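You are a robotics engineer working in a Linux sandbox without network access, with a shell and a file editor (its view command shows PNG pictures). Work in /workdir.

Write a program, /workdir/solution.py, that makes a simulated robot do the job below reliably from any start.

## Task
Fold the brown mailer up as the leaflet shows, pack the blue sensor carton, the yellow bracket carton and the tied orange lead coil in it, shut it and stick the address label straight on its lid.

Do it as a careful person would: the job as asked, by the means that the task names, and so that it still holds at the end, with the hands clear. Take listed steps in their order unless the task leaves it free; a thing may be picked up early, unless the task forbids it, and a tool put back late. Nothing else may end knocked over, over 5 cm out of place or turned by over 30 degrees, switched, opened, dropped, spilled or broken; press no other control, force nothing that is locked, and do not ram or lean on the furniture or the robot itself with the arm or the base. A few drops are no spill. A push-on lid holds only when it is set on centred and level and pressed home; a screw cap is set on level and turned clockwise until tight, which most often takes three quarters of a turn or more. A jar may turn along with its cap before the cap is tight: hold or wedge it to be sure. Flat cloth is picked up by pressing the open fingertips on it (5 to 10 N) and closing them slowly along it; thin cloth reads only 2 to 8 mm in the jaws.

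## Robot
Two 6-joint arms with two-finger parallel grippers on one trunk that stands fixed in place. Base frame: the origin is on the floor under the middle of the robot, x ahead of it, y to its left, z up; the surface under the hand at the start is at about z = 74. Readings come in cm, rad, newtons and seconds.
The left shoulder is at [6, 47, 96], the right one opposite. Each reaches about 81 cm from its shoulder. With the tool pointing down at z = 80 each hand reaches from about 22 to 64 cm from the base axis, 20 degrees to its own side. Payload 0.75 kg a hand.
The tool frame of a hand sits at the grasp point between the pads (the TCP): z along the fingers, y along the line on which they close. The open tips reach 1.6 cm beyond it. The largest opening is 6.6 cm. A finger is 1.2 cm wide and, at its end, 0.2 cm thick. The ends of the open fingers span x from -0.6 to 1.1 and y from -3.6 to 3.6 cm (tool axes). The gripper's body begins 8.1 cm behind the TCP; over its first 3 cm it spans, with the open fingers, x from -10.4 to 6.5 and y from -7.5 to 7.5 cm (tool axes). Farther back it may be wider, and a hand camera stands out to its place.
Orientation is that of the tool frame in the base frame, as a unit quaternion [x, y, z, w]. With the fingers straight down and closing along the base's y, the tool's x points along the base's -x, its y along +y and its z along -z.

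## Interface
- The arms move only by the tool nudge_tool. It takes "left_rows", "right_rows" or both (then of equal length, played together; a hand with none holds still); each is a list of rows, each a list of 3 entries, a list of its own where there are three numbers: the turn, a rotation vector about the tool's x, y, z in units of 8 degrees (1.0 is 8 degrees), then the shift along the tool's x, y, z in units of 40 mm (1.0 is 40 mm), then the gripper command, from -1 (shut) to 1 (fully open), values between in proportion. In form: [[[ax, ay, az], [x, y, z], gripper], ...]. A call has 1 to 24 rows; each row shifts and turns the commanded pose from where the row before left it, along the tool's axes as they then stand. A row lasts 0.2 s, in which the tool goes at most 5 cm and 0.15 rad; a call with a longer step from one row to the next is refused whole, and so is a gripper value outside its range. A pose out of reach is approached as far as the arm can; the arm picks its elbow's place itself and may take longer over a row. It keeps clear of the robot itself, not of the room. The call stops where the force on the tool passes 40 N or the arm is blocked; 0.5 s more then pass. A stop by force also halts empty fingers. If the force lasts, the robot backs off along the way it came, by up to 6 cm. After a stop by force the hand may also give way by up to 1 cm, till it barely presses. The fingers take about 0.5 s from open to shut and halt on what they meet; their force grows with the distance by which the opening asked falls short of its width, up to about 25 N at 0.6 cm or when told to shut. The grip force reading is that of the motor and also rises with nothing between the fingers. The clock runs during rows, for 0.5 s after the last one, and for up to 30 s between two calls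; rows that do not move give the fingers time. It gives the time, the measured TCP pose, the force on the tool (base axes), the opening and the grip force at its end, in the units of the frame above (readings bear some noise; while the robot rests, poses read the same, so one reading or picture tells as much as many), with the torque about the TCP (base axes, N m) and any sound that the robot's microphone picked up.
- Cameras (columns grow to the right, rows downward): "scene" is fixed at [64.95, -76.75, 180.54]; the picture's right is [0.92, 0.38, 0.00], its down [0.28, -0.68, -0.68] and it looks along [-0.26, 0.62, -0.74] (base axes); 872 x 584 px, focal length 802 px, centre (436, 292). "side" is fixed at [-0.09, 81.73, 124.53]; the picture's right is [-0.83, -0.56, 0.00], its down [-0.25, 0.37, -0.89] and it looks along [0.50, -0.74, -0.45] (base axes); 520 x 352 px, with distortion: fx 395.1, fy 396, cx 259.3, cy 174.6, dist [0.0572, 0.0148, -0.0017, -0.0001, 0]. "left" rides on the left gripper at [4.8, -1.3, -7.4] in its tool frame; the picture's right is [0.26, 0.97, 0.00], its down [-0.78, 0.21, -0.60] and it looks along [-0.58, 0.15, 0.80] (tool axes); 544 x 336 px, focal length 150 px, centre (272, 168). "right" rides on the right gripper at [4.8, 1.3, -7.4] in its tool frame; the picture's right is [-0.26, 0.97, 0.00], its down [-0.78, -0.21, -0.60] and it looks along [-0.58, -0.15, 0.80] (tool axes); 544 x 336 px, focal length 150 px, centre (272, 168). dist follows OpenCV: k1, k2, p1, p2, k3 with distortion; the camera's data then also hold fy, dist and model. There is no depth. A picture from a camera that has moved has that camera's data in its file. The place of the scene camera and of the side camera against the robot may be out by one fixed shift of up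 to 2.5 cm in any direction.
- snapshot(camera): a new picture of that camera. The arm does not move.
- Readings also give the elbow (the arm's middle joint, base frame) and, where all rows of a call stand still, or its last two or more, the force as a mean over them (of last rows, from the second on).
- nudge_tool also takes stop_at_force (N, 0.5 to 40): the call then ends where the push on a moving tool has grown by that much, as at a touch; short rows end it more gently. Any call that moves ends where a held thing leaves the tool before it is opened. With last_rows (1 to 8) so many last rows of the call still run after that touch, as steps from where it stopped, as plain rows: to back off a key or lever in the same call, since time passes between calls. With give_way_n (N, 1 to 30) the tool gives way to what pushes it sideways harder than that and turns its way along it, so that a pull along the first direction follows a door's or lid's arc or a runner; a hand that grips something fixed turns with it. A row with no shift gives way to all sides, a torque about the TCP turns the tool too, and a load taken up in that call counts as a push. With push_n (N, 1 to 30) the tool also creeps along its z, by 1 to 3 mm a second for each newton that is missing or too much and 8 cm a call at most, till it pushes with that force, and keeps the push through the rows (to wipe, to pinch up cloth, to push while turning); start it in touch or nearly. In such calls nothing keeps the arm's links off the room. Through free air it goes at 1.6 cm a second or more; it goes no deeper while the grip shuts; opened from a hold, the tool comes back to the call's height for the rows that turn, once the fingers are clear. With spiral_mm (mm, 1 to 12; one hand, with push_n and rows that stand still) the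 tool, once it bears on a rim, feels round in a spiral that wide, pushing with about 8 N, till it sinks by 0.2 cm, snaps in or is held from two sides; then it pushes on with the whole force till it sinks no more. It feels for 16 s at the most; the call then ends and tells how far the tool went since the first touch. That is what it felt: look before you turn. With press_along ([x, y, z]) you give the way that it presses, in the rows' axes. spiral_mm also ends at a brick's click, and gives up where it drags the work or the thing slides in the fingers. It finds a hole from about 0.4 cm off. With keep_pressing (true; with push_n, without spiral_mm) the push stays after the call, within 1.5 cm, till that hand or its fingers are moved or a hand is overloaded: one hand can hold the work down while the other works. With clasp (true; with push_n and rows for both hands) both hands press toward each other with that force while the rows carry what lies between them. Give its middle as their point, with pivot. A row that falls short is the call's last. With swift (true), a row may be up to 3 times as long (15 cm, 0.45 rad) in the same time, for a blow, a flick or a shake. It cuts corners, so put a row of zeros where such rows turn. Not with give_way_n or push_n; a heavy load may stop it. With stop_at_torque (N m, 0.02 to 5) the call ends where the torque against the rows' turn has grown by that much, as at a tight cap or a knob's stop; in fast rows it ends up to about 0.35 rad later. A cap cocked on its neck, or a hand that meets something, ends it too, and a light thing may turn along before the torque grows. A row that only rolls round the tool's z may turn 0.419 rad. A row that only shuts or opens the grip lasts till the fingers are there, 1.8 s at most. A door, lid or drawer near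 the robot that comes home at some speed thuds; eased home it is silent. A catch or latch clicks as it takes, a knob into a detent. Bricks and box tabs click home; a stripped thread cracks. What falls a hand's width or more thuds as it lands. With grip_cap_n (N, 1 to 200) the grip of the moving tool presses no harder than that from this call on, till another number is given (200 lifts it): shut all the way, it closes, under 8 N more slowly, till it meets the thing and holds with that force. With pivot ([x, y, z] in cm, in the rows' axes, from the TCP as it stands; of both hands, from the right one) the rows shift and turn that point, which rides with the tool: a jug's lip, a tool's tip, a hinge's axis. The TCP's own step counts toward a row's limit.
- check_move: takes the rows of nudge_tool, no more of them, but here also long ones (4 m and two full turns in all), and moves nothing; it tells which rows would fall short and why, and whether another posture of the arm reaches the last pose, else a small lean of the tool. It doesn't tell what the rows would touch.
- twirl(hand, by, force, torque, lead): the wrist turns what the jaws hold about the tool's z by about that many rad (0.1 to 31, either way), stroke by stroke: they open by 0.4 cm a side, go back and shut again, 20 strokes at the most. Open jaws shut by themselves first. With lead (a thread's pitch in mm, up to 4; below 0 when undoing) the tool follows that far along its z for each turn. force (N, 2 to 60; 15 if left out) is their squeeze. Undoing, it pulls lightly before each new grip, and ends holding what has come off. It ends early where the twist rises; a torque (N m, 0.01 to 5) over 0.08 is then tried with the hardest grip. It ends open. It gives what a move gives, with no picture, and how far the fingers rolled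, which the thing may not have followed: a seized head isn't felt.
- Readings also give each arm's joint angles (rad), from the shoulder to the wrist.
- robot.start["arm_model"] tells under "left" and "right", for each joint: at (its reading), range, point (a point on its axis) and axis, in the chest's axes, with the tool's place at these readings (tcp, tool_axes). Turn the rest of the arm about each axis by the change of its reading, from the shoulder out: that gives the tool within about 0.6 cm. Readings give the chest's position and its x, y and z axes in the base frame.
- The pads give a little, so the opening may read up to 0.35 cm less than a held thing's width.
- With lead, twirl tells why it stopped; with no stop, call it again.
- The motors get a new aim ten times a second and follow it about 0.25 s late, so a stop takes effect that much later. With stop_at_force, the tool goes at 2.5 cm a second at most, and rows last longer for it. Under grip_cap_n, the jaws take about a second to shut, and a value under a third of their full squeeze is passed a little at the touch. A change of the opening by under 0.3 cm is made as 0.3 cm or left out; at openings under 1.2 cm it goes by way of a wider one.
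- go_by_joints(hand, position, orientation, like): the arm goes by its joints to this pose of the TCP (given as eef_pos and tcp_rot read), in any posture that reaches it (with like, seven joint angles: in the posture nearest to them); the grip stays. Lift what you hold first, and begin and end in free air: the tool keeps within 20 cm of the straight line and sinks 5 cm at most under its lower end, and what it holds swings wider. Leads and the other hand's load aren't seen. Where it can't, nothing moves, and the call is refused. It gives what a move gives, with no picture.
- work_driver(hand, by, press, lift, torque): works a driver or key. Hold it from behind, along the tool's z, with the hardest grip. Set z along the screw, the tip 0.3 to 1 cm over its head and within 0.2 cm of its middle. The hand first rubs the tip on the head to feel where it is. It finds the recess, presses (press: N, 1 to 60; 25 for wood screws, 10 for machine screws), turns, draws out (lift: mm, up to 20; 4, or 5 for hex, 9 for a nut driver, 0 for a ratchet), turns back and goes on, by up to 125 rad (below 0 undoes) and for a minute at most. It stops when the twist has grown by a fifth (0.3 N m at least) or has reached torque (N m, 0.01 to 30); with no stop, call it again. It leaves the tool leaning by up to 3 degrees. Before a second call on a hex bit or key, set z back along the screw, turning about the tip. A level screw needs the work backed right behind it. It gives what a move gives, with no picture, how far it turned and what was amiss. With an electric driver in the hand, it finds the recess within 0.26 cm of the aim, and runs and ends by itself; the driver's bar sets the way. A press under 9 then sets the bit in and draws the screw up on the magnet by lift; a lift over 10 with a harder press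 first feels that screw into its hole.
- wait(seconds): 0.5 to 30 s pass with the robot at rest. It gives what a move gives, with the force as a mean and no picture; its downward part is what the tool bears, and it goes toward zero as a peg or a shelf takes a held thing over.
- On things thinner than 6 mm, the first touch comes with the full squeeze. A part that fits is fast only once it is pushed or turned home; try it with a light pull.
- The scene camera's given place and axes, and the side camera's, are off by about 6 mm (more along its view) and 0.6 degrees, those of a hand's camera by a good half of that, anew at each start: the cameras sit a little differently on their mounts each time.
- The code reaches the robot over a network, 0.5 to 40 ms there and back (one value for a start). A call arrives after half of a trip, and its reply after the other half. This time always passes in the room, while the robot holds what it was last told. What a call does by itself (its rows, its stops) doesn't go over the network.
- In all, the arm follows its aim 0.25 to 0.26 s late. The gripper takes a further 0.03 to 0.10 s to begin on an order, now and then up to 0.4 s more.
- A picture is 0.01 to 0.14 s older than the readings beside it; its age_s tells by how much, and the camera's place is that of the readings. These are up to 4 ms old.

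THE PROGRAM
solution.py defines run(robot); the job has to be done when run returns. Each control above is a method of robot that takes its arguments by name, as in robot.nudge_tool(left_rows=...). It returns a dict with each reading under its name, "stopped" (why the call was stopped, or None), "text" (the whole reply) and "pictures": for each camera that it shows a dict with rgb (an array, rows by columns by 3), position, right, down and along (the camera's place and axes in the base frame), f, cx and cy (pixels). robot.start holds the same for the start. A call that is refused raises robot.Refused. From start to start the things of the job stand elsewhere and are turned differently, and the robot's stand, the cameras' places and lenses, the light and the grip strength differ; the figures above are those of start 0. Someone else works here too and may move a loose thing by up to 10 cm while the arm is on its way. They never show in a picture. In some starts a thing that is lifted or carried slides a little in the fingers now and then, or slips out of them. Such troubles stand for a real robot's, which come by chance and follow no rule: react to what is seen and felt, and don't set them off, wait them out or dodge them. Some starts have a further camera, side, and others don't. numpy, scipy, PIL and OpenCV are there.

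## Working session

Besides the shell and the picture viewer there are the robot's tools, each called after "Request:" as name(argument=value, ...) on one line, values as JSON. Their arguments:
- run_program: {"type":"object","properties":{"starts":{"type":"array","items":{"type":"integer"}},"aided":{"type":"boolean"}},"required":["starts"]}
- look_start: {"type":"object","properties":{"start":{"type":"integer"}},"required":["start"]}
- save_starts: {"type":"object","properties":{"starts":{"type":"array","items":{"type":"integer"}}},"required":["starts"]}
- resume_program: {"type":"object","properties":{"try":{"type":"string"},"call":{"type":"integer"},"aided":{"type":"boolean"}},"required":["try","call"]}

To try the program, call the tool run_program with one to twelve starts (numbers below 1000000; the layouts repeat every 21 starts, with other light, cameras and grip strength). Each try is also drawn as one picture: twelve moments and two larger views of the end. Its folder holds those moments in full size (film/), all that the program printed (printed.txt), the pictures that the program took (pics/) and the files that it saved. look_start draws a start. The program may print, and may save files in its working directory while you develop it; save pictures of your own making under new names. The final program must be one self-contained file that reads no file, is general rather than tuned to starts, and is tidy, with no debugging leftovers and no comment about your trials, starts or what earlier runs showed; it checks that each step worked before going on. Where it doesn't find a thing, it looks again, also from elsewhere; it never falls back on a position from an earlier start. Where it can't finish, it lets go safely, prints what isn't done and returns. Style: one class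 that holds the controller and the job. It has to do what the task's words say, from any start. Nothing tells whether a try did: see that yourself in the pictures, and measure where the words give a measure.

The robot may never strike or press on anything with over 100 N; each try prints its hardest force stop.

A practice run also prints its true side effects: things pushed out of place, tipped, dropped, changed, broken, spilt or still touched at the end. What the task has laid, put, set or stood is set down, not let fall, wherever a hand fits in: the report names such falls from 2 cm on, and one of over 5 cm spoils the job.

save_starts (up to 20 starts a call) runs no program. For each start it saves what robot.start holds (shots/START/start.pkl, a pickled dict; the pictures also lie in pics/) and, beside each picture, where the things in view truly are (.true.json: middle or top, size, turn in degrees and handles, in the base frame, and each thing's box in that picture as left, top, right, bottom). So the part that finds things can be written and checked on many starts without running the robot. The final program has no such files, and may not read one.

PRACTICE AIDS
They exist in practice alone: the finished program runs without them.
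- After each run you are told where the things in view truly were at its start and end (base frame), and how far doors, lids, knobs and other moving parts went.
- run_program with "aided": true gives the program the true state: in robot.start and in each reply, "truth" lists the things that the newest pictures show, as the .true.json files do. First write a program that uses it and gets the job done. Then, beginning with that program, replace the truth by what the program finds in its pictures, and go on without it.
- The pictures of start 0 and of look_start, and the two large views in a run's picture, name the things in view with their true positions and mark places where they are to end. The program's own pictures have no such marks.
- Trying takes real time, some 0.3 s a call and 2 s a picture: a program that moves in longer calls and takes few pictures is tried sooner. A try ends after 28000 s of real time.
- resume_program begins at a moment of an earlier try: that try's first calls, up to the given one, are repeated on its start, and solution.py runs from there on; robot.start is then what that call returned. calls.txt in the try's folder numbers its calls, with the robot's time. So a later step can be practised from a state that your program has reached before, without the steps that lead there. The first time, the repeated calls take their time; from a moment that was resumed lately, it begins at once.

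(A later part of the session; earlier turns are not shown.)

```bash
cd /workdir/src; cat p2.py p3.py
```

```text
    # ------------------------------------------------------------------ seeing the mailer

    @staticmethod
    def stated_camera(picture):
        a, _, b = np.linalg.svd(np.array([picture['right'], picture['down'], picture['along']], float).T)
        return np.array(picture['position'], float), a @ b

    def snap(self, hand):
        """A hand camera's picture, with its joint readings and its warmth (red over blue) against the bench's."""
        view = dict(self.robot.snapshot(camera=NAME[hand])['pictures'][NAME[hand]])
        return self.prepare(hand, view)

    def prepare(self, hand, view):
        place, axes = self.stated_camera(view)
        frame = axes @ self.mount[hand][1].T
        view['hand'], view['q'] = hand, inverse(hand, place - frame @ self.mount[hand][0], frame)
        red, green, blue = np.log(cv2.GaussianBlur(view['rgb'].astype('f4'), (0, 0), .8) + 12).transpose(2, 0, 1)
        warm, view['green'], view['light'] = red - blue, green - (red + blue) / 2, green
        if hand not in self.cast:
            bench = (warm < -.03) & (warm > -.45) & (green > 4.5)
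            self.cast[hand] = np.median(warm[bench]) + .2, np.median(green[bench])
        view['warm'], view['light'] = warm - self.cast[hand][0], green - self.cast[hand][1]
        return view

    def camera(self, view, state):
        """The calibrated place and axes of a view's camera, and the twist that each of its states gives it."""
        hand = view['hand']
        error, wobble = state[HAND_STATE[hand]], state[WOBBLE]
        point, frame, axes, points = forward(hand, view['q'] + error[:6])
        place = point + error[6:9] + frame @ (self.mount[hand][0] + error[9:12]) + wobble[:3]
        sight = spin(wobble[3:]) @ frame @ spin(error[12:]) @ self.mount[hand][1]
        none, base = np.zeros((3, 3)), np.eye(3)
        twists = np.block([[axes, np.cross(points + error[6:9], axes)], [none, base], [none, frame.T],
                           [frame.T, np.cross(place, frame.T)], [none, base], [base, np.cross(place, base)]])
        return place, sight, twists

    def project(self, view, points, state=None):
        """Pixels and depths of points given in the base frame."""
        place, sight, _ = self.camera(view, self.state if state is None else state)
        seen = (points - place) @ sight
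        return seen[..., :2] / np.maximum(seen[..., 2:], .5) * view['f'] + [view['cx'] - .5, view['cy'] - .5], seen[..., 2]

    def on_plane(self, view, pixels, origin=BENCH_Z * UP, normal=UP):
        """Where the rays of pixels meet a plane (base frame)."""
        place, sight, _ = self.camera(view, self.state)
        flat = (np.asarray(pixels, float) - [view['cx'] - .5, view['cy'] - .5]) / view['f']
        rays = np.concatenate([flat, np.ones_like(flat[..., :1])], -1) @ sight.T
        return place + rays * ((origin - place) @ normal / np.minimum(rays @ normal, -1e-3))[..., None]

    def panels(self, state):
        """For each panel the turn and shift that take its flat outline to the base frame."""
        origin, axes = self.mailer_frame(state)
        placed = {'floor': (axes, origin + UP * CARD / 2)}
        for name, index in CREASE.items():
            parent, crease, axis, _ = PANELS[name]
            frame, shift = placed[parent]
            own = frame @ spin(axis, state[index])
            placed[name] = own, shift + (frame - own)[:, :2] @ crease
        return placed

    def angle(self, name):
        return np.degrees(self.state[CREASE[name]])

    def on_panel(self, name, u, v, off=0.):
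        """A point of a panel, given in the flat blank, as it stands now (mailer's frame)."""
        frame, shift = self.panels(self.state)[name]
        return self.local(frame @ [u, v, off] + shift)

    def expect(self, angles=(), spread=15., shift=0., yaw=0.):
        """Tell the estimator which creases have been worked, and how far the mailer may have slid."""
        for name, angle in dict(angles).items():
            self.state[CREASE[name]] = np.radians(angle)
            self.cover[CREASE[name]] = self.cover[:, CREASE[name]] = 0
            self.cover[CREASE[name], CREASE[name]] = np.radians(spread) ** 2
        self.cover[PLACE, PLACE] += np.square([shift, shift, np.radians(yaw)])

    def silhouette(self, view, state, scale=1):
        place, sight, _ = self.camera(view, state)
        mask = np.zeros(np.array(view['warm'].shape) // scale, 'u1')
        for name, (frame, shift) in self.panels(state).items():
            seen = (np.array(PANELS[name][3]) @ frame[:, :2].T + shift - place) @ sight
            if seen[:, 2].max() > 2:
                pixels = seen[:, :2] / np.maximum(seen[:, 2:], 1) * view['f'] + [view['cx'], view['cy']]
                cv2.fillPoly(mask, [np.round((pixels / scale - .5) * 8).astype('i4')], 1, shift=3)
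        return mask

    def card_votes(self, view):
        """Per pixel: +1 for card, -1 for what cannot hide card, 0 for the robot, the room's floor, goods and label."""
        warm, light = view['warm'], view['light']
        card = (warm > .17) & (warm < .95) & (np.abs(view['green'] - .05) < .13)
        other = ((warm < -.1) & (light > -.8)) | (light > .2)
        rows, columns = np.indices(warm.shape)
        bench = self.on_plane(view, np.dstack([columns, rows]))[..., 0] > self.bench_edge + 1
        count, patches, sizes, _ = cv2.connectedComponentsWithStats(other.astype('u1'))
        inside = self.silhouette(view, self.state) > 0
        enclosed = np.bincount(patches[inside], minlength=count) == sizes[:, 4]
        return np.where(card, 1. * bench, -1. * (other & ~(enclosed[patches] & self.packing))).astype('f4')

    def align(self, view, state):
        """Coarse search: vary the uncertain states until the silhouette covers the most card."""
        votes = cv2.resize(self.card_votes(view), None, fx=.5, fy=.5, interpolation=cv2.INTER_AREA)
        spread = np.sqrt(np.diag(self.cover))
        slack = np.sqrt(np.diag(self.cover)[HAND_STATE[view['hand']][3]])
        spread[PLACE] = np.hypot(spread[PLACE], np.array([70, 70, 1.5]) * slack * (slack > .025))
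        loose = [i for i in PLACE if spread[i] > (.02 if i == PLACE[2] else .3)] + [i for i in CREASE.values() if spread[i] > .08]

        def merit(trial):
            return (votes[self.silhouette(view, trial, 2) > 0].sum()
                    - 2 * np.square((trial - self.state)[loose] / spread[loose]).sum())

        best = merit(state)
        for reach in (1., .5, .25, .25, .12):
            for index in loose:
                for trial in state + np.outer(np.array([-3, -2, -1, 1, 2, 3]) * reach * spread[index], np.arange(len(state)) == index):
                    gain = merit(trial)
                    if gain > best:
                        best, state = gain, trial
        return state

    def rim(self, state):
        """Points along all panels' edges, their outward normals, their panels' normals, and the creases that move them."""
        points, normals, faces, moved = [], [], [], []
        for name, (frame, shift) in self.panels(state).items():
            chain, outline = np.zeros(len(state), bool), np.array(PANELS[name][3], float)
            while name in CREASE:
                chain[CREASE[name]], name = True, PANELS[name][0]
            for a, b in zip(outline, np.roll(outline, -1, 0)):
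                length = np.linalg.norm(b - a)
                if length > 1.2:
                    along = np.arange(.3, length - .29, .4)[:, None] / length
                    points.append((a + (b - a) * along) @ frame[:, :2].T + shift)
                    normals += [frame @ [b[1] - a[1], a[0] - b[0], 0] / length] * len(along)
                    faces += [frame[:, 2]] * len(along)
                    moved += [chain] * len(along)
        return np.vstack(points), np.array(normals), np.array(faces), np.array(moved)

    def edges(self, view, state, reach):
        """Match the model's silhouette to the picture's: the misses (px) and their gradients over the state."""
        place, sight, twists = self.camera(view, state)
        points, normals, faces, moved = self.rim(state)
        to_eye = place - points
        facing = np.sign((to_eye * faces).sum(1)) * np.where((to_eye * normals).sum(1) > 0, 0, 1)
        points = points + faces * facing[:, None] * CARD / 2
        pixels, depth = self.project(view, points, state)
        along = self.project(view, points + .05 * np.cross(faces, normals), state)[0] - pixels
        out = along[:, ::-1] * [1, -1] / (np.linalg.norm(along, axis=1)[:, None] + 1e-9)
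        out *= np.sign((out * (self.project(view, points + .05 * normals, state)[0] - pixels)).sum(1))[:, None]
        mask = self.silhouette(view, state)

        def read(image, offsets, order=1):
            at = pixels[:, None] + out[:, None] * offsets[..., None]
            return map_coordinates(image, [at[..., 1], at[..., 0]], order=order, cval=np.nan if order else 1)

        offsets = np.arange(-reach - 1, reach + 1.01, .25)
        profile = read(view['warm'], offsets)
        drop = np.nan_to_num(profile[:, :-8] - profile[:, 8:])
        miss = offsets[4:-4][drop.argmax(1)]
        beyond = miss[:, None] + 2.5
        warm, light = read(view['warm'], beyond)[:, 0], read(view['light'], beyond)[:, 0]
        wanted = (depth > 3) & ~read(mask, np.array([2.5, 4.5]), 0).any(1)
        found = (wanted & (drop.max(1) > .12) & (read(view['warm'], beyond - 5)[:, 0] > .12)
                 & (((warm < -.06) & (light > -.9)) | ((light > .1) & (warm < .2))))
        seen = (points - place) @ sight
        pull = np.c_[out, -(out * seen[:, :2]).sum(1) / np.maximum(depth, 1)] @ sight.T * (view['f'] / np.maximum(depth, 1))[:, None]
        wrench = np.c_[np.cross(points, pull), pull]
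        gradient = np.zeros((len(points), len(state)))
        gradient[:, np.r_[HAND_STATE[view['hand']], WOBBLE]] = -wrench @ twists.T
        gradient[:, PLACE] = np.c_[pull[:, :2], np.cross(points - self.mailer_frame(state)[0], pull)[:, 2]]
        placed = self.panels(state)
        for name, index in CREASE.items():
            frame, shift = placed[name]
            axis, point = frame @ PANELS[name][2], frame[:, :2] @ PANELS[name][1] + shift
            gradient[:, index] = wrench @ np.r_[axis, np.cross(point, axis)] * moved[:, index]
        self.dbg = pixels[wanted], (pixels + out * miss[:, None])[found]  #D
        return miss[found], gradient[found]

    def absorb(self, view):
        """Update the estimate from one view (an iterated Kalman step). False, and no change, if it does not fit."""
        self.state[WOBBLE], self.cover[WOBBLE], self.cover[:, WOBBLE] = 0, 0, 0
        self.cover[WOBBLE, WOBBLE] = np.square(WOBBLE_SPREAD)
        prior, state = np.linalg.inv(self.cover), self.align(view, self.state.copy())
        for reach in (12, 8, 6, 4, 3, 2, 2):
            miss, gradient = self.edges(view, state, reach)
            if len(miss) < 25:
                self.seen(view, state, miss, False)  #D
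                return False
            change = np.zeros(len(state))
            for _ in range(5):
                weight = 1 / (1 + np.square((miss - gradient @ change) / max(.6, reach / 4)))
                information = prior + gradient.T * weight @ gradient
                change = np.linalg.solve(information, gradient.T * weight @ miss + prior @ (self.state - state))
            state = state + change
        votes = self.card_votes(view)[self.silhouette(view, state) > 0]
        fits = np.median(np.abs(miss)) < .9 and (votes < 0).sum() < .08 * (votes > 0).sum()
        self.seen(view, state, miss, fits)  #D
        if fits:
            self.state, self.cover = state, np.linalg.inv(information)
        return fits

    def sight_fingertips(self, view):
        """Pin the camera's mount by the corners of the open fingers, where they stand out clearly."""
        hand = view['hand']
        place, sight, twists = self.camera(view, self.state)
        error = self.state[HAND_STATE[hand]]
        point, frame = forward(hand, view['q'] + error[:6])[:2]
        shifts = np.mgrid[-13:13.1:.5, -13:13.1:.5].reshape(2, -1).T
        for side, borders in FINGER_BORDERS.items():
            corner = point + error[6:9] + frame @ (FINGER_CORNER * [1, -hand * side, 1])
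            contrast = []
            for along, out in np.array(borders) * [-hand, 1]:
                line = (self.project(view, corner)[0] + shifts)[:, None] + np.linspace(.1, 1, 10)[:, None] * along
                bright, dark = (map_coordinates(view['light'], (line + k * out).T[::-1], order=1) for k in (1, -1))
                contrast.append(np.maximum(bright - dark, 0).mean(0))
            best = np.prod(contrast, 0).argmax()
            if min(c[best] for c in contrast) > .3:
                seen = (corner - place) @ sight
                pull = np.c_[np.eye(2), -seen[:2] / seen[2]] @ sight.T * view['f'] / seen[2]
                gradient = np.zeros((2, len(self.state)))
                gradient[:, HAND_STATE[hand][9:]] = -np.c_[np.cross(corner, pull), pull] @ twists[9:15].T
                self.tips.append((hand, side, self.project(view, corner)[0] + shifts[best], corner))  #D
                gain = self.cover @ gradient.T @ np.linalg.inv(gradient @ self.cover @ gradient.T + np.eye(2) * .5)
                self.state, self.cover = self.state + gain @ shifts[best], self.cover - gain @ gradient @ self.cover
                place, sight, twists = self.camera(view, self.state)
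                error = self.state[HAND_STATE[hand]]
                point, frame = forward(hand, view['q'] + error[:6])[:2]

    def sticks_out(self, ear, views):
        """Whether these views show card where an ear would be that is not folded in."""
        votes, merits = [self.card_votes(view) for view in views], []
        for angle in (86, 20, 0, -15, -30, -45):
            state = self.state.copy()
            state[CREASE[ear]] = np.radians(angle)
            merits.append(sum(vote[self.silhouette(view, state) > 0].sum() for view, vote in zip(views, votes)))
        return max(merits) > merits[0] + 150

    def look(self, *hands):
        return sum([self.absorb(self.snap(hand)) for hand in hands])

    @staticmethod
    def gaze(target, distance, frame):
        """A way point from which the hand's camera has the target in the clear part of its picture."""
        return dict(p=np.asarray(target, float) - frame @ [3.5, 0, distance], R=frame, gap=OPEN, F=[0, 0, 0])

    # ------------------------------------------------------------------ basic skills

    def land(self, hand, p, finger=0):
        """Lower a fingertip from just above p until something bears it."""
        for depth in (.4, .8, 1.2, 1.6):
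            self.go(hand, np.subtract(p, depth * UP), finger=finger, step=.4, free=False)
            if self.tip(hand, finger)[2] > p[2] - depth + .2:
                break
        self.rep('land', hand, finger=finger)  #D
        self.settle(hand)

    def hold(self, hand, u, v, frame, gap, force=22.):
< truncated lines 257-269 >
...           ways[hand] = [dict(F=[0, 0, 0], rows=2), dict(p=tip + along * min((height - tip[2]) / min(along[2], -.5), 0))]
        self.move(ways)

    def glide(self, hand, spot, frame, gap):
        """Bring the outer fingertip inward just over the bench until the card's edge at that spot stops it."""
        out, spot = hand * U, np.array([*spot, 0.])
        way = dict(finger=-hand, gap=gap, R=frame)
        self.move({hand: [dict(way, p=spot + 2.4 * out + 4 * UP), dict(way, p=spot + 2.4 * out + .7 * UP, step=1.2)]})
        self.land(hand, spot + 2.4 * out, -hand)
        spot[2], correction = self.tip(hand, -hand)[2], np.zeros(3)
        for ahead, height in ((1.9, .3), (1.3, .17), (.7, .07), (-.5, .02), (-1.1, .02), (-1.7, .02)):
            goal = spot + ahead * out + height * UP
            self.go(hand, goal + correction, finger=-hand, step=.5, free=False)
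            correction += (goal - self.tip(hand, -hand)) * [0, 1, .8]
            self.rep('glide', hand, finger=-hand)  #D
            if ahead < 0 and ((self.tip(hand, -hand) - spot) @ out < .3 or np.linalg.norm(self.felt(hand)) > 24):
                break
        self.settle(hand)
        stopped = self.tip(hand, -hand)
        self.move({hand: [dict(F=-2 * out - 6 * UP, rows=2), dict(F=-8 * out - 3 * UP, rows=2)]}, free=False)
        self.rep('seated', hand, finger=-hand)  #D
        return stopped[2] < spot[2] + .35 and (stopped - self.tip(hand, -hand)) @ out < 1.2

    def poke(self, hand, length, top, force=7.):
        """Raise a flat flap by its free edge: push toward its crease and carry the edge up by friction."""
        out, hold = hand * U, self.force[-hand] * UP
        hinge = self.tip(hand, -hand) - length * out
        for _ in range(4):
            self.settle(hand)
            arm = self.tip(hand, -hand) - hinge
            now, radius = np.arctan2(arm[2], arm @ out), np.hypot(arm[2], arm @ out)
            self.log('   lever %.0f r %.1f' % (np.degrees(now), radius), self.tip(hand, -hand), self.felt(hand).round())  #D
            if now > top - .2 or radius < length - .9:
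                break
            ways = [dict(F=-force * out - 2 * UP, rows=2)] if now < .05 else []
            for angle in np.linspace(now, min(now + .5, top), 6)[1:]:
                ray, round_ = np.cos(angle) * out + np.sin(angle) * UP, np.cos(angle) * UP - np.sin(angle) * out
                ways.append(dict(p=hinge + radius * ray, finger=-hand, F=1.5 * round_ - force * ray))
            self.move({hand: ways, -hand: [dict(F=hold + .6 * force * out, rows=2), dict(rows=len(ways) - 1)]}, free=False)
        self.settle(hand)
        self.move({hand: [dict(F=[0, 0, 0], rows=2), dict(p=hinge + (length + 1.3) * out + 2.5 * UP, finger=-hand, step=1.5)],
                   -hand: [dict(F=hold, rows=2), dict(rows=2)]}, free=False)
        return hinge

    def from_base(self, way):
        """A way point given in the base frame, in the mailer's frame."""
        axes = self.mailer_frame()[1]
        return {key: self.local(value) if key == 'p' else axes.T @ value if key in 'RF' else value for key, value in way.items()}

    def drag(self, x, y):
        """One stroke: slide and turn the blank toward its working place under a fingertip of each hand."""
        origin, axes = self.mailer_frame()
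        swing = np.clip(wrap(-np.pi / 2 - self.state[PLACE[2]]), -1.1, 1.1)
        pivot, goal = self.world(4 * V), np.array([x + 4, y, BENCH_Z])
        arms = self.world(DRAG_SPOTS) - pivot
        paths = np.array([pivot + arms] + [goal + arms @ spin(UP, a).T for a in np.linspace(0, swing, 5)])
        nearest = max(self.bench_edge + 3, 25)
        cost = 5 * np.maximum([nearest, -21] - paths[..., :2].min(0), 0).sum(1) + np.maximum(paths[..., 0].max(0) - 45, 0)
        far = {hand: np.maximum(np.linalg.norm((paths - SHOULDER[hand])[..., :2], axis=2).max(0) - 57, 0) for hand in NAME}
        chosen = {hand: ((-hand * paths[..., 1]).min(0) - cost - 9 * far[hand] - .1 * np.abs(paths[-1, :, 0] - x)).argmax() for hand in NAME}
        frames = {hand: axes.T @ tool(180, 6, hand * 105) for hand in NAME}
        self.move({hand: dict(p=DRAG_SPOTS[chosen[hand]] + 8 * UP, R=frames[hand], gap=0) for hand in NAME})
        for hand in NAME:
            self.hold(hand, *DRAG_SPOTS[chosen[hand]][:2], frames[hand], 0, 7)
        ways = {}
        for hand in NAME:
            path = paths[:, chosen[hand]] + self.tip(hand)[2] * UP
            ways[hand] = [self.from_base(dict(p=a + (b - a) * t, F=-7 * UP + 2.5 * unit(b - a + 1e-6) - hand * V))
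                          for a, b, parts in zip(path, path[1:], [1 + int(np.linalg.norm(goal - pivot) / 1.5)] + [1 + int(3 * abs(swing))] * 4)
                          for t in np.arange(1, parts + 1) / parts if np.linalg.norm(b - a) > .1 or b is not path[-1]]
        self.move(ways, step=4, free=False)
        self.rep('dragged', LEFT, RIGHT)  #D
        self.rise(*NAME)
        self.state[PLACE] = [*(goal - spin(UP, swing) @ axes @ (4 * V))[:2], self.state[PLACE[2]] + swing]
        self.expect(shift=.7 + .08 * np.linalg.norm(goal - pivot) + abs(swing), yaw=2 + 5 * abs(swing))

    def inspect(self, hand, target, lean=40., distance=13.):
        self.move({hand: self.gaze(target, distance, inward(hand, lean))})
        return self.look(hand)

    # ------------------------------------------------------------------ walls and ears

    def pinch_ear(self, end):
        """Stand the left ear of the front (-1) or back (+1) wall up and pinch it. The ear's angle, or None."""
        root = -9.
        if self.angle((WALL[end] + ' ear', LEFT)) < 14:
            if not self.glide(LEFT, (-14, end * 7.9), inward(LEFT, 20), 3.5):
                return None
            root = self.poke(LEFT, 5, .92)[0]
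        else:
            self.go(LEFT, [-17, end * 7.9, 3], inward(LEFT, 42), gap=3.5, finger=1)
        lean, pitch = (12, -35) if end > 0 else (2, 45)
        under = [dict(p=[root - out, end * 7.9, z], R=inward(LEFT, tilt, pitch=t * pitch), finger=1)
                 for out, z, tilt, t in ((6, .55, 42, 0), (4.4, .55, 42, 0), (3.2, 1.1, 42, 0), (2, 2, 25, 0),
                                         (1, 2.6, lean + 4, .2), (.2 + 2.8 * np.tan(np.radians(lean)), 2.8, lean, 1))]
        self.move({LEFT: under + [dict(gap=0, finger=1, rows=4), dict(rows=2)]}, step=1, free=False)
        self.rep('pinch', LEFT)  #D
        self.peek('pinched')  #D
        self.settle(LEFT)
        return 90 - lean if self.opening(LEFT) > .08 else None

    def crank_wall(self, end, ear, x, y):
        """Fold a wall over onto the floor by its pinched ear, so that it springs back upright; halfway, slide to x, y."""
        hinge, root = np.array([0, end * 5.65, CARD / 2]), np.array([-9, 0, CARD / 2])
        tip, frame, holder = self.tip(LEFT), self.pose(LEFT)[1], inward(RIGHT, 15, 90)

        def bent(angle, back=0., **way):
            own, wall = turn(V, np.interp(angle, *EAR_PATH[end]) - ear), turn(U, end * angle)
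            point = hinge + wall @ (root + own @ (tip - back * frame[:, 2] - root) - hinge) + .2 * UP
            return dict(way, p=point, R=wall @ own @ frame)

        def over(angle, up=0., out=0., **way):
            return dict(way, p=hinge + turn(U, angle) @ [2, 4.9, -CARD / 2] + up * UP + out * U)

        def crank(first, last):
            self.move({LEFT: [bent(a) for a in np.linspace(first, last, 1 + abs(last - first) // 5)[1:]] + [dict(rows=2)]}, free=False)

        self.rise(RIGHT, height=5)
        self.hold(RIGHT, 18.5, -1, holder, 0, 9)
        crank(0, 60)
        slide = self.local([x, y, BENCH_Z])
        if np.linalg.norm(slide) > .5:
            self.move({LEFT: dict(p=bent(60)['p'] + slide), RIGHT: dict(p=self.tip(RIGHT) + slide, F=2.5 * unit(slide) - 8 * UP)},
                      step=1.2, free=False)
            self.go(RIGHT, F=-10 * UP)
        self.state[PLACE[:2]] = x, y
        if end < 0:
            crank(60, 165)
            self.last = self.robot.wait(seconds=20)
            self.peek('dwelt')  #D
            crank(165, 100)
        else:
            crank(60, 140)
            self.rise(RIGHT, height=10)
            self.move({RIGHT: [over(138, 8, 15, R=inward(RIGHT, 25)), over(138, 6), over(138, 1, step=1.5)]})
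            self.move({RIGHT: [over(a, F=(135 - a) * UP, rows=3) for a in (145, 150, 155, 161)],
                       LEFT: [bent(a, rows=3) for a in (145, 150, 155, 161)]}, free=False)
            self.last = self.robot.wait(seconds=12)
            self.peek('dwelt')  #D
            self.move({RIGHT: over(135, F=[0, 0, 0], rows=6), LEFT: bent(138, rows=6)}, free=False)
            self.move({RIGHT: [over(138, 7), over(138, 8, 16)]})
            self.hold(RIGHT, 18.5, -1, holder, 0, 10)
            crank(138, 88)
        self.move({LEFT: [dict(gap=2.5, rows=3), bent(94 - 6 * end, 8)]}, free=False)

    def fold_ear(self, hand, end):
        """Push an ear in round its upright crease, far enough that it springs back to nearly square."""
        wall = turn(U, end * self.angle(WALL[end]))

        def beside(radius, angle, height):
            a = np.radians(angle)
            return end * 5.65 * V + wall @ [hand * (9 + radius * np.cos(a)), end * height, radius * np.sin(a)] + CARD / 2 * UP

        frame = inward(hand, 52, -105, 168 if end > 0 else 180)
        self.move({hand: [dict(p=[hand * 16.5, end * 11.5, 7.5], R=frame, gap=0), dict(p=beside(7, -58, 2.6), step=2)]})
        arc = [beside(*way) for way in ((5.8, -70, 2.1), (3.9, -55, 1.9), (3.7, -15, 1.8), (3.7, 15, 2.2), (3.8, 40, 2.7), (3.9, 65, 3.1),
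                                        (4, 90, 3), (4.1, 112, 2.6), (4.2, 132, 2.2), (4.3, 146, 1.9))]
        self.move({hand: [dict(p=p, rows=4 if 0 < i < 6 else 2) for i, p in enumerate(arc)]}, free=False)
        self.last = self.robot.wait(seconds=4)
        self.peek('ear')  #D
        self.move({hand: [dict(p=beside(4, 115, 1.8)), dict(p=beside(4, 60, 1.8)), dict(p=[hand * 17, end * 3, 5])]}, step=2, free=False)

    def pinch_front(self, hand):
        """Take the front wall from above, to hold the mailer by it. True if there is card in the jaws."""
        v = self.on_panel('front', 0, -9)[1]
        self.move({hand: [dict(p=[hand * 8, v, 10], R=inward(hand, 15, 180), gap=4, F=[0, 0, 0]), dict(p=[hand * 6, v, 7]),
                          dict(p=[hand * 5, v, 3.2], step=1)]})
        self.move({hand: [dict(gap=0, rows=3), dict(rows=2)]}, free=False)
        self.settle(hand)
        self.go(hand, F=-16 * UP, rows=2, free=False)
        self.rep('front pinch', hand)  #D
        return .08 < self.opening(hand) < .5

    def slide(self, hand, x, y):
        """Slide the mailer by its pinched front wall to that place, square to the robot."""
        self.settle(hand)
        tip = self.tip(hand)
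        self.go(hand, F=[0, 0, 0], rows=2, free=False)
        self.state[PLACE] = x, y, -np.pi / 2
        self.move({hand: [dict(p=tip + .2 * UP, R=inward(hand, 15, 180), step=1), dict(p=tip, F=-16 * UP, rows=2)]}, free=False)

    def let_go(self, hand, gap=3.5, height=12.):
        self.settle(hand)
        self.move({hand: [dict(F=[0, 0, 0], rows=2), dict(gap=gap, rows=3)]}, free=False)
        self.rise(hand, height=height)

    @staticmethod
    def roll_ways(hand, path, **more):
        return [dict(p=[hand * u, np.interp(pitch, (24, 30), (-.6, .7)), z], R=inward(hand, lean, pitch=pitch), gap=gap, finger=hand, **more)
                for u, z, lean, gap, pitch in path]

    def get_under(self, hand, pivot):
        """Tip the mailer about its far edge by the pinched front wall, and put a fingertip under the raised flap."""
        self.settle(-hand)
        entry, tip, frame = self.roll_ways(hand, ROLL_ENTRY), self.tip(-hand), self.pose(-hand)[1]
        edge, most = -hand * pivot * U, 290 / (pivot + 21)

        def tipped(part):
            roll = turn(V, -hand * most * part)
            return dict(p=edge + roll @ (tip - edge) + .3 * part * UP, R=roll @ frame, F=[0, 0, 0])

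        self.move({hand: entry[:2]}, step=2)
        self.move({-hand: [tipped(part) for part in (0, .3, .6, .85, 1)]}, free=False)
        self.move({hand: entry[2:4]}, step=1)
        self.peek('under')  #D
        self.move({-hand: [tipped(part) for part in (.7, .4, .15, 0)] + [dict(F=-16 * UP, rows=2)],
                   hand: [dict(entry[4], rows=4), dict(rows=2)]}, free=False)

    def squeeze_wall(self, hand):
        """Close the jaws on the foot of the rolled wall, rising so that its tabs ride over the floor. Its thickness."""
        for attempt in range(3):
            ways = self.roll_ways(hand, [(u, z + .3 * attempt * i, *rest) for i, (u, z, *rest) in enumerate(ROLL_SQUEEZE)], rows=2)
            self.move({hand: ways}, free=False)
            self.rep('squeezed', hand)  #D
            self.peek()  #D
            if self.opening(hand) < 1.2:
                break
            self.move({hand: [dict(gap=3.7, finger=-hand, rows=2), *self.roll_ways(hand, ROLL_OVER[-1:])]}, step=1, free=False)
        return self.opening(hand)

    def draw_wall(self, hand, push):
        """Push the squeezed inner wall outward, against the other hand's hold, and draw it down by friction."""
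        self.settle(hand)
        inner, hold = self.tip(hand, hand), self.force[-hand]
        self.move({hand: [dict(p=inner, finger=hand, gap=1.5, F=push * hand * U, rows=3), dict(rows=1),
                          dict(p=[*inner[:2], .9], finger=hand, F=push * (hand * U - .7 * UP), rows=5), dict(rows=2)],
                   -hand: [dict(F=hold - .6 * push * hand * U, rows=3), dict(rows=8)]}, free=False)
        self.rep('drawn', hand)  #D
        self.peek()  #D
        self.settle(hand)
        self.move({hand: dict(F=2 * hand * U, rows=3), -hand: dict(F=hold, rows=3)}, free=False)

    def press_ridge(self, hand, u):
        """Press on the top of a rolled wall that stands at u."""
        self.move({hand: [dict(p=[u, .7, 2.5], gap=2.2, F=[0, 0, 0], rows=2), dict(p=[u, .7, 7.6], step=1.3), dict(gap=0, rows=3),
                          dict(p=[u, .7, 6], step=.6), dict(F=-18 * UP, rows=3), dict(rows=3)]}, free=False)
        self.rep('ridge', hand)  #D
        self.peek()  #D

    def roll_wall(self, hand, path):
        """Roll a side flap over the ears, and work it down until its tabs click into their slots. Its thickness."""
        self.move({hand: self.roll_ways(hand, path)}, step=1, free=False)
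        self.peek('rolled')  #D
        thickness, u = self.squeeze_wall(hand), self.tip(hand)[0]
        if .6 < thickness < 1.2 and not self.clicks:
            self.draw_wall(hand, 11)
            if not self.clicks:
                self.move({hand: [dict(p=[u, .7, 2.2], F=[0, 0, 0], rows=3), dict(gap=0, rows=3), dict(rows=1)]}, free=False)
                self.draw_wall(hand, 13)
            if not self.clicks:
                self.press_ridge(hand, u - .15 * hand)
        self.let_go(hand, gap=4.5)
        return thickness
```

```bash
cd /workdir/src; sed -n 10,30p p3.py; cat p4.py p5.py
```

```text
        self.rep('land', hand, finger=finger)  #D
        self.settle(hand)

    def hold(self, hand, u, v, frame, gap, force=22.):
        """Pin the card to the bench with the fingertips."""
        self.move({hand: [dict(p=[u, v, max(self.tip(hand)[2], 7)], R=frame, gap=gap), dict(p=[u, v, 2.5]),
                          dict(p=[u, v, 1], step=.8)]})
        self.land(hand, [u, v, CARD])
        self.go(hand, F=-force * UP, rows=2)

    def rise(self, *hands, height=9.):
        """Ease off, and draw the tools back along themselves to that height."""
        ways = {}
        for hand in hands:
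            self.settle(hand)
            tip, along = self.tip(hand), self.pose(hand)[1][:, 2]
            ways[hand] = [dict(F=[0, 0, 0], rows=2), dict(p=tip + along * min((height - tip[2]) / min(along[2], -.5), 0))]
        self.move(ways)

    def glide(self, hand, spot, frame, gap):
        """Bring the outer fingertip inward just over the bench until the card's edge at that spot stops it."""

    # ------------------------------------------------------------------ lid

    def lid_angle(self):
        """How far the lid has come from upright."""
        return self.angle('back') + self.angle('lid') - 90

    def enter_wings(self):
        """Pinch both wings, crank them square, and lower the lid by them until they are inside the side walls."""
        start, spread = self.lid_angle(), {hand: self.angle(('wing', hand)) for hand in NAME}

        def bent(hand, wing, lid=start, radius=3., up=0., **way):
            frame, tilt, swing = inward(hand, 20, 0), turn(U, lid), turn(UP, -hand * wing)
            grip = [hand * 8.2, 0, 6.8 - 1.1 * hand] + swing @ (radius * hand * U - up * frame[:, 2])
            return dict(way, p=LID_HINGE + tilt @ grip, R=tilt @ swing @ frame)

        self.move({hand: [bent(hand, wing, radius=7, up=8, gap=4.5), bent(hand, wing, up=5), bent(hand, wing, step=1)]
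                   for hand, wing in spread.items()})
        self.move({hand: [dict(gap=0, rows=3), dict(rows=2)] for hand in NAME}, free=False)
        self.rep('wings', *NAME)  #D
        held = min(map(self.opening, NAME)) > .08
        if held:
            self.move({hand: [bent(hand, angle) for angle in np.linspace(wing, 93, 16)[1:]] for hand, wing in spread.items()}, free=False)
            self.peek('square')  #D
            self.move({hand: [bent(hand, 93, lid, F=turn(U, lid) @ (-3 * UP), rows=2) for lid in np.linspace(start, 52, 10)]
                       for hand in NAME}, free=False)
            self.rep('lowered', *NAME)  #D
        for hand in (RIGHT, LEFT):
            clear = bent(hand, *((93, 52) if held else (spread[hand], start)), 3, 3.2 + hand)
            self.move({hand: [dict(F=[0, 0, 0]), dict(gap=2, rows=3), clear, dict(p=clear['p'] + 6 * hand * U + UP),
                              dict(p=[hand * 18, -3, 13], R=inward(hand, 0, pitch=10))]}, step=2, free=False)
            if hand == RIGHT and held:
                self.expect({('wing', side): 90 for side in NAME}, 1, shift=.7, yaw=2)
                self.expect({'lid': 50, 'tuck': 36}, 4)
                self.pin_lid(hand)
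        return held

    def pin_lid(self, hand):
        """Hold the mailer with one fingertip on its side wall, against the wing, and the half-shut lid with the other."""
        self.inspect(hand, [hand * 6, -1, 7], 55, 11)
        self.ck('lowered')  #D
        way = dict(finger=-hand, R=inward(hand, 62), gap=OPEN)
        self.move({hand: [dict(way, p=[hand * 12, 1, 8]), dict(way, p=[hand * 7.5, 1, 7.6], step=.8), dict(rows=2)]}, free=False)
        self.land(hand, [hand * 7.5, 1, 6.3], -hand)
        if self.tip(hand, -hand)[2] > 5.4:
            self.move({hand: [dict(F=-16 * UP, rows=3), dict(gap=5.2, finger=-hand, rows=3)]}, free=False)
        self.rep('pinned', hand, finger=-hand)  #D
        self.peek()  #D

    def on_lid(self, lid, tuck, radius, along):
        """A point on the tuck, that far from its crease, at these angles of lid (from upright) and tuck."""
        return LID_HINGE + turn(U, lid) @ (LID_LENGTH * UP + radius * turn(U, tuck) @ UP) + along * U

    def crease_tuck(self, hand):
        """Pinch the tuck from above and crank it over, bearing down through the lid so that the mailer stays put."""
        lid = self.lid_angle()

        def bent(angle, radius=3., **way):
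            return dict(way, p=self.on_lid(lid, angle, radius, hand), R=turn(U, lid + angle) @ inward(hand, 20, 0))

        self.move({hand: [bent(0, 9, gap=4.5), bent(0, 6), bent(0, step=1)]})
        self.move({hand: [dict(gap=0, rows=3), dict(rows=2)]}, free=False)
        held = self.opening(hand) > .08
        self.rep('tuck', hand)  #D
        if held:
            self.move({hand: [bent(0, F=-6 * UP, rows=2)] + [bent(a) for a in range(6, 85, 6)]}, free=False)
            self.last = self.robot.wait(seconds=4)
            self.rep('cranked', hand)  #D
            self.peek()  #D
            self.move({hand: [bent(a) for a in range(78, 45, -6)] + [dict(F=[0, 0, 0])]}, free=False)
        self.move({hand: [dict(gap=3, rows=3), bent(48 * held, 8.5)]}, free=False)
        return held

    def close_lid(self, hand):
        """Squeeze lid and tuck into a wedge between the fingers, and swing it into the mailer."""
        start = self.lid_angle()

        def wedge(lid, tuck, gap, radius=3.6, **way):
            frame = turn(U, lid - np.interp(tuck, (30, 120), (45, 29))) @ inward(hand, 0, 0)
            return dict(way, p=self.on_lid(lid, tuck, radius, hand), finger=hand, gap=gap, R=frame)

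        self.move({hand: [dict(wedge(start, 30, OPEN), p=self.on_lid(start, 0, 5, hand) + 4 * UP), wedge(start, 15, OPEN)]}, step=2)
        self.move({hand: [wedge(start, tuck, gap) for tuck, gap in zip(range(30, 121, 15), (OPEN, OPEN, OPEN, 6.3, 5.6, 4.8, 3.9))]},
                  step=.5, free=False)
        self.move({hand: [wedge(lid, 120, 3.9, rows=3) for lid in np.linspace(start, 72, 5)[1:]]}, free=False)
        self.rep('wedge', hand, finger=hand)  #D
        self.peek()  #D
        self.ck('entered')  #D
        self.hand_over_tuck(hand)

    def hand_over_tuck(self, hand):
        """Let the tuck spring against the front wall, while the finger on the lid stays there and pushes it down."""
        self.settle(hand)
        arm = self.tip(hand, -hand) - LID_HINGE
        ways = [dict(p=LID_HINGE + turn(U, more) @ arm, finger=-hand, gap=gap, R=inward(hand, lean, 0, pitch=pitch), F=-2 * UP, rows=3)
                for more, pitch, gap, lean in ((2, 30, 3.9, 0), (4, 14, 4.2, 6), (8, 8, 5.7, 12), (19, 8, 6, 12))]
        self.move({hand: ways + [dict(F=-6 * UP, rows=2), dict(rows=2)]}, free=False)
        self.rep('down', hand, finger=-hand)  #D
        self.peek('down')  #D
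        self.rise(*NAME, height=13)

    def press_lid(self, hand):
        """Press the front of the lid down with closed fingertips. True if it went home."""
        self.move({hand: [dict(p=[0, -2.8, 13], R=inward(hand, 30, 0), gap=0), dict(p=[0, -2.9, 10])]})
        self.move({hand: [dict(p=[0, -3.4, 6.2], step=.5), dict(F=-9 * UP, rows=3), dict(rows=3)]}, free=False)
        self.rep('pressed', hand)  #D
        home = self.tip(hand)[2] < 6.8
        self.rise(hand, height=11)
        return home

    # ------------------------------------------------------------------ survey

    @staticmethod
    def cleaned(mask, size, how=cv2.MORPH_OPEN):
        return cv2.morphologyEx(mask.astype('u1'), how, cv2.getStructuringElement(cv2.MORPH_ELLIPSE, (size, size))) > 0

    def plan(self, views):
        """Per cell of the bench's plan, how many views show bench, card and white there."""
        counts = np.zeros((3, *PLAN.shape[:2]))
        for view in views:
            pixels, depth = self.project(view, PLAN)
            warm, green, light = (map_coordinates(view[key], [pixels[..., 1], pixels[..., 0]], order=1, cval=np.nan)
                                  for key in ('warm', 'green', 'light'))
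            seen = (depth > 5) & (np.linalg.norm(PLAN - self.camera(view, self.state)[0], axis=2) < 70)
            counts += seen & [(np.abs(warm + .27) < .17) & (np.abs(green) < .1) & (light > -.75),
                              (warm > .17) & (warm < .95) & (np.abs(green - .05) < .13), (np.abs(warm - .05) < .1) & (light > .15)]
        return counts

    def measure_bench(self, views):
        """Find the bench's front edge and the foot of the leaflet."""
        bench, card, white = self.plan(views)
        x, y = PLAN[..., 0], PLAN[..., 1]
        top = self.cleaned(bench > card, 7) & (np.abs(y - 10) < 50)
        fronts = x[top.argmax(0), 0][top.any(0)]
        leaflet = self.cleaned(self.cleaned(white > bench, 9, cv2.MORPH_CLOSE), 17) & (np.abs(y - 5) < 25) & (x > 48)
        if len(fronts):
            self.bench_edge = np.percentile(fronts, 20)
        self.leaflet = np.percentile(x[leaflet], 1) if leaflet.any() else max(self.bench_edge, BASE_FRONT) + 38

    def find_blank(self, views):
        """Search the whole bench for the flat blank."""
        bench, card, _ = self.plan(views)
        votes = ((card * (PLAN[..., 0] > self.bench_edge + 1) * (PLAN[..., 1] > -42) - bench) / np.maximum(card + bench, 1)).astype('f4')
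        votes, best = np.pad(votes, 60), (-np.inf,)
        for yaw in np.radians(np.arange(-180, 180, 4)):
            shape = np.zeros((121, 121), 'f4')
            for *_, outline in PANELS.values():
                cv2.fillPoly(shape, [np.round(np.array(outline) @ spin(UP, yaw)[:2, :2].T / CELL + 60).astype('i4')[:, ::-1]], 1)
            scores = cv2.matchTemplate(votes, shape, cv2.TM_CCORR) / shape.sum()
            best = max(best, (scores.max(), *PLAN.reshape(-1, 3)[scores.argmax(), :2], yaw))
        self.log('blank', np.round(best[:3], 2), np.degrees(best[3]).round())  #D
        return best[1:] if best[0] > .4 else None

    def patches(self, view, mask, origin, axes=np.eye(3)):
        """The mask's patches as rectangles on a plane: (middle, (length, width), axes with the length first)."""
        found = []
        for outline in cv2.findContours(mask.astype('u1'), cv2.RETR_EXTERNAL, cv2.CHAIN_APPROX_NONE)[0]:
            if len(outline) > 12:
                flat = (self.on_plane(view, outline[:, 0], origin, axes[:, 2]) - origin) @ axes[:, :2]
                middle, size, bearing = cv2.minAreaRect(flat.astype('f4'))
                bearing = (bearing + 90 * (size[0] < size[1]) + 90) % 180 - 90
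                found.append((origin + axes[:, :2] @ middle, sorted(size)[::-1], axes @ turn(UP, bearing)))
        return found

    def see_goods(self, view, name):
        """The middle and axes (base frame, length along y) of the patch most like that thing, or None."""
        warm, green, light, (length, width, height) = view['warm'], view['green'], view['light'], GOODS[name][0]
        colour = {'blue': (warm < -.52) & (np.abs(green) < .12), 'yellow': (warm > .35) & (green > .06 + .18 * warm),
                  'orange': (warm > .25) & (green < .1 * warm - .1)}[name.split()[0]] & (light > -1.8)
        level = (BENCH_Z + height / 2) * UP
        eye, found = self.camera(view, self.state)[0], []
        scale = view['f'] / (eye - level)[2]
        apart = cv2.distanceTransform((~colour).astype('u1'), cv2.DIST_L2, 3) / scale
        rays, bearings = np.radians(np.arange(0, 360, 10)), np.radians(np.arange(0, 180, 2))
        ways, off = np.c_[np.cos(rays), np.sin(rays)], rays - bearings[:, None]
        shape = (width * np.abs(np.cos(off)) + length * np.abs(np.sin(off))) / 2 if length > width else 0 * off + width / 2
        for mask in (colour, colour | (apart < 3) & (light > .12), colour | (apart < 3) & (light > .28)):
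            count, patches = cv2.connectedComponents(cv2.dilate(mask.astype('u1'), np.ones((1 + int(.8 * scale),) * 2)))
            for patch in np.flatnonzero(np.bincount(patches[colour], minlength=count) > 10):
                extent = (self.on_plane(view, np.argwhere(mask & (patches == patch))[:, ::-1], level)[:, :2] @ ways.T).max(0)
                x, y = middle = 2 * extent @ ways / len(ways)
                slant = (middle - eye[:2]) / (eye - level)[2]
                rest = extent + .5 / scale - ways @ middle - np.abs(ways @ slant) * height / 2 - shape
                misfit = rest.std(1) + np.abs(rest.mean(1)) / 2
                if 12 < x < self.leaflet + 14 * (y > 18) and -25 < y < 70 and np.linalg.norm(slant) < 1.4 and misfit.min() < .55:
                    found.append((misfit.min(), level + [x, y, 0], spin(UP, bearings[misfit.argmin()])))
        self.fits = sorted(round(float(f[0]), 2) for f in found)[:1]  #D
        return min(found, key=lambda entry: entry[0])[1:] if found else None
```

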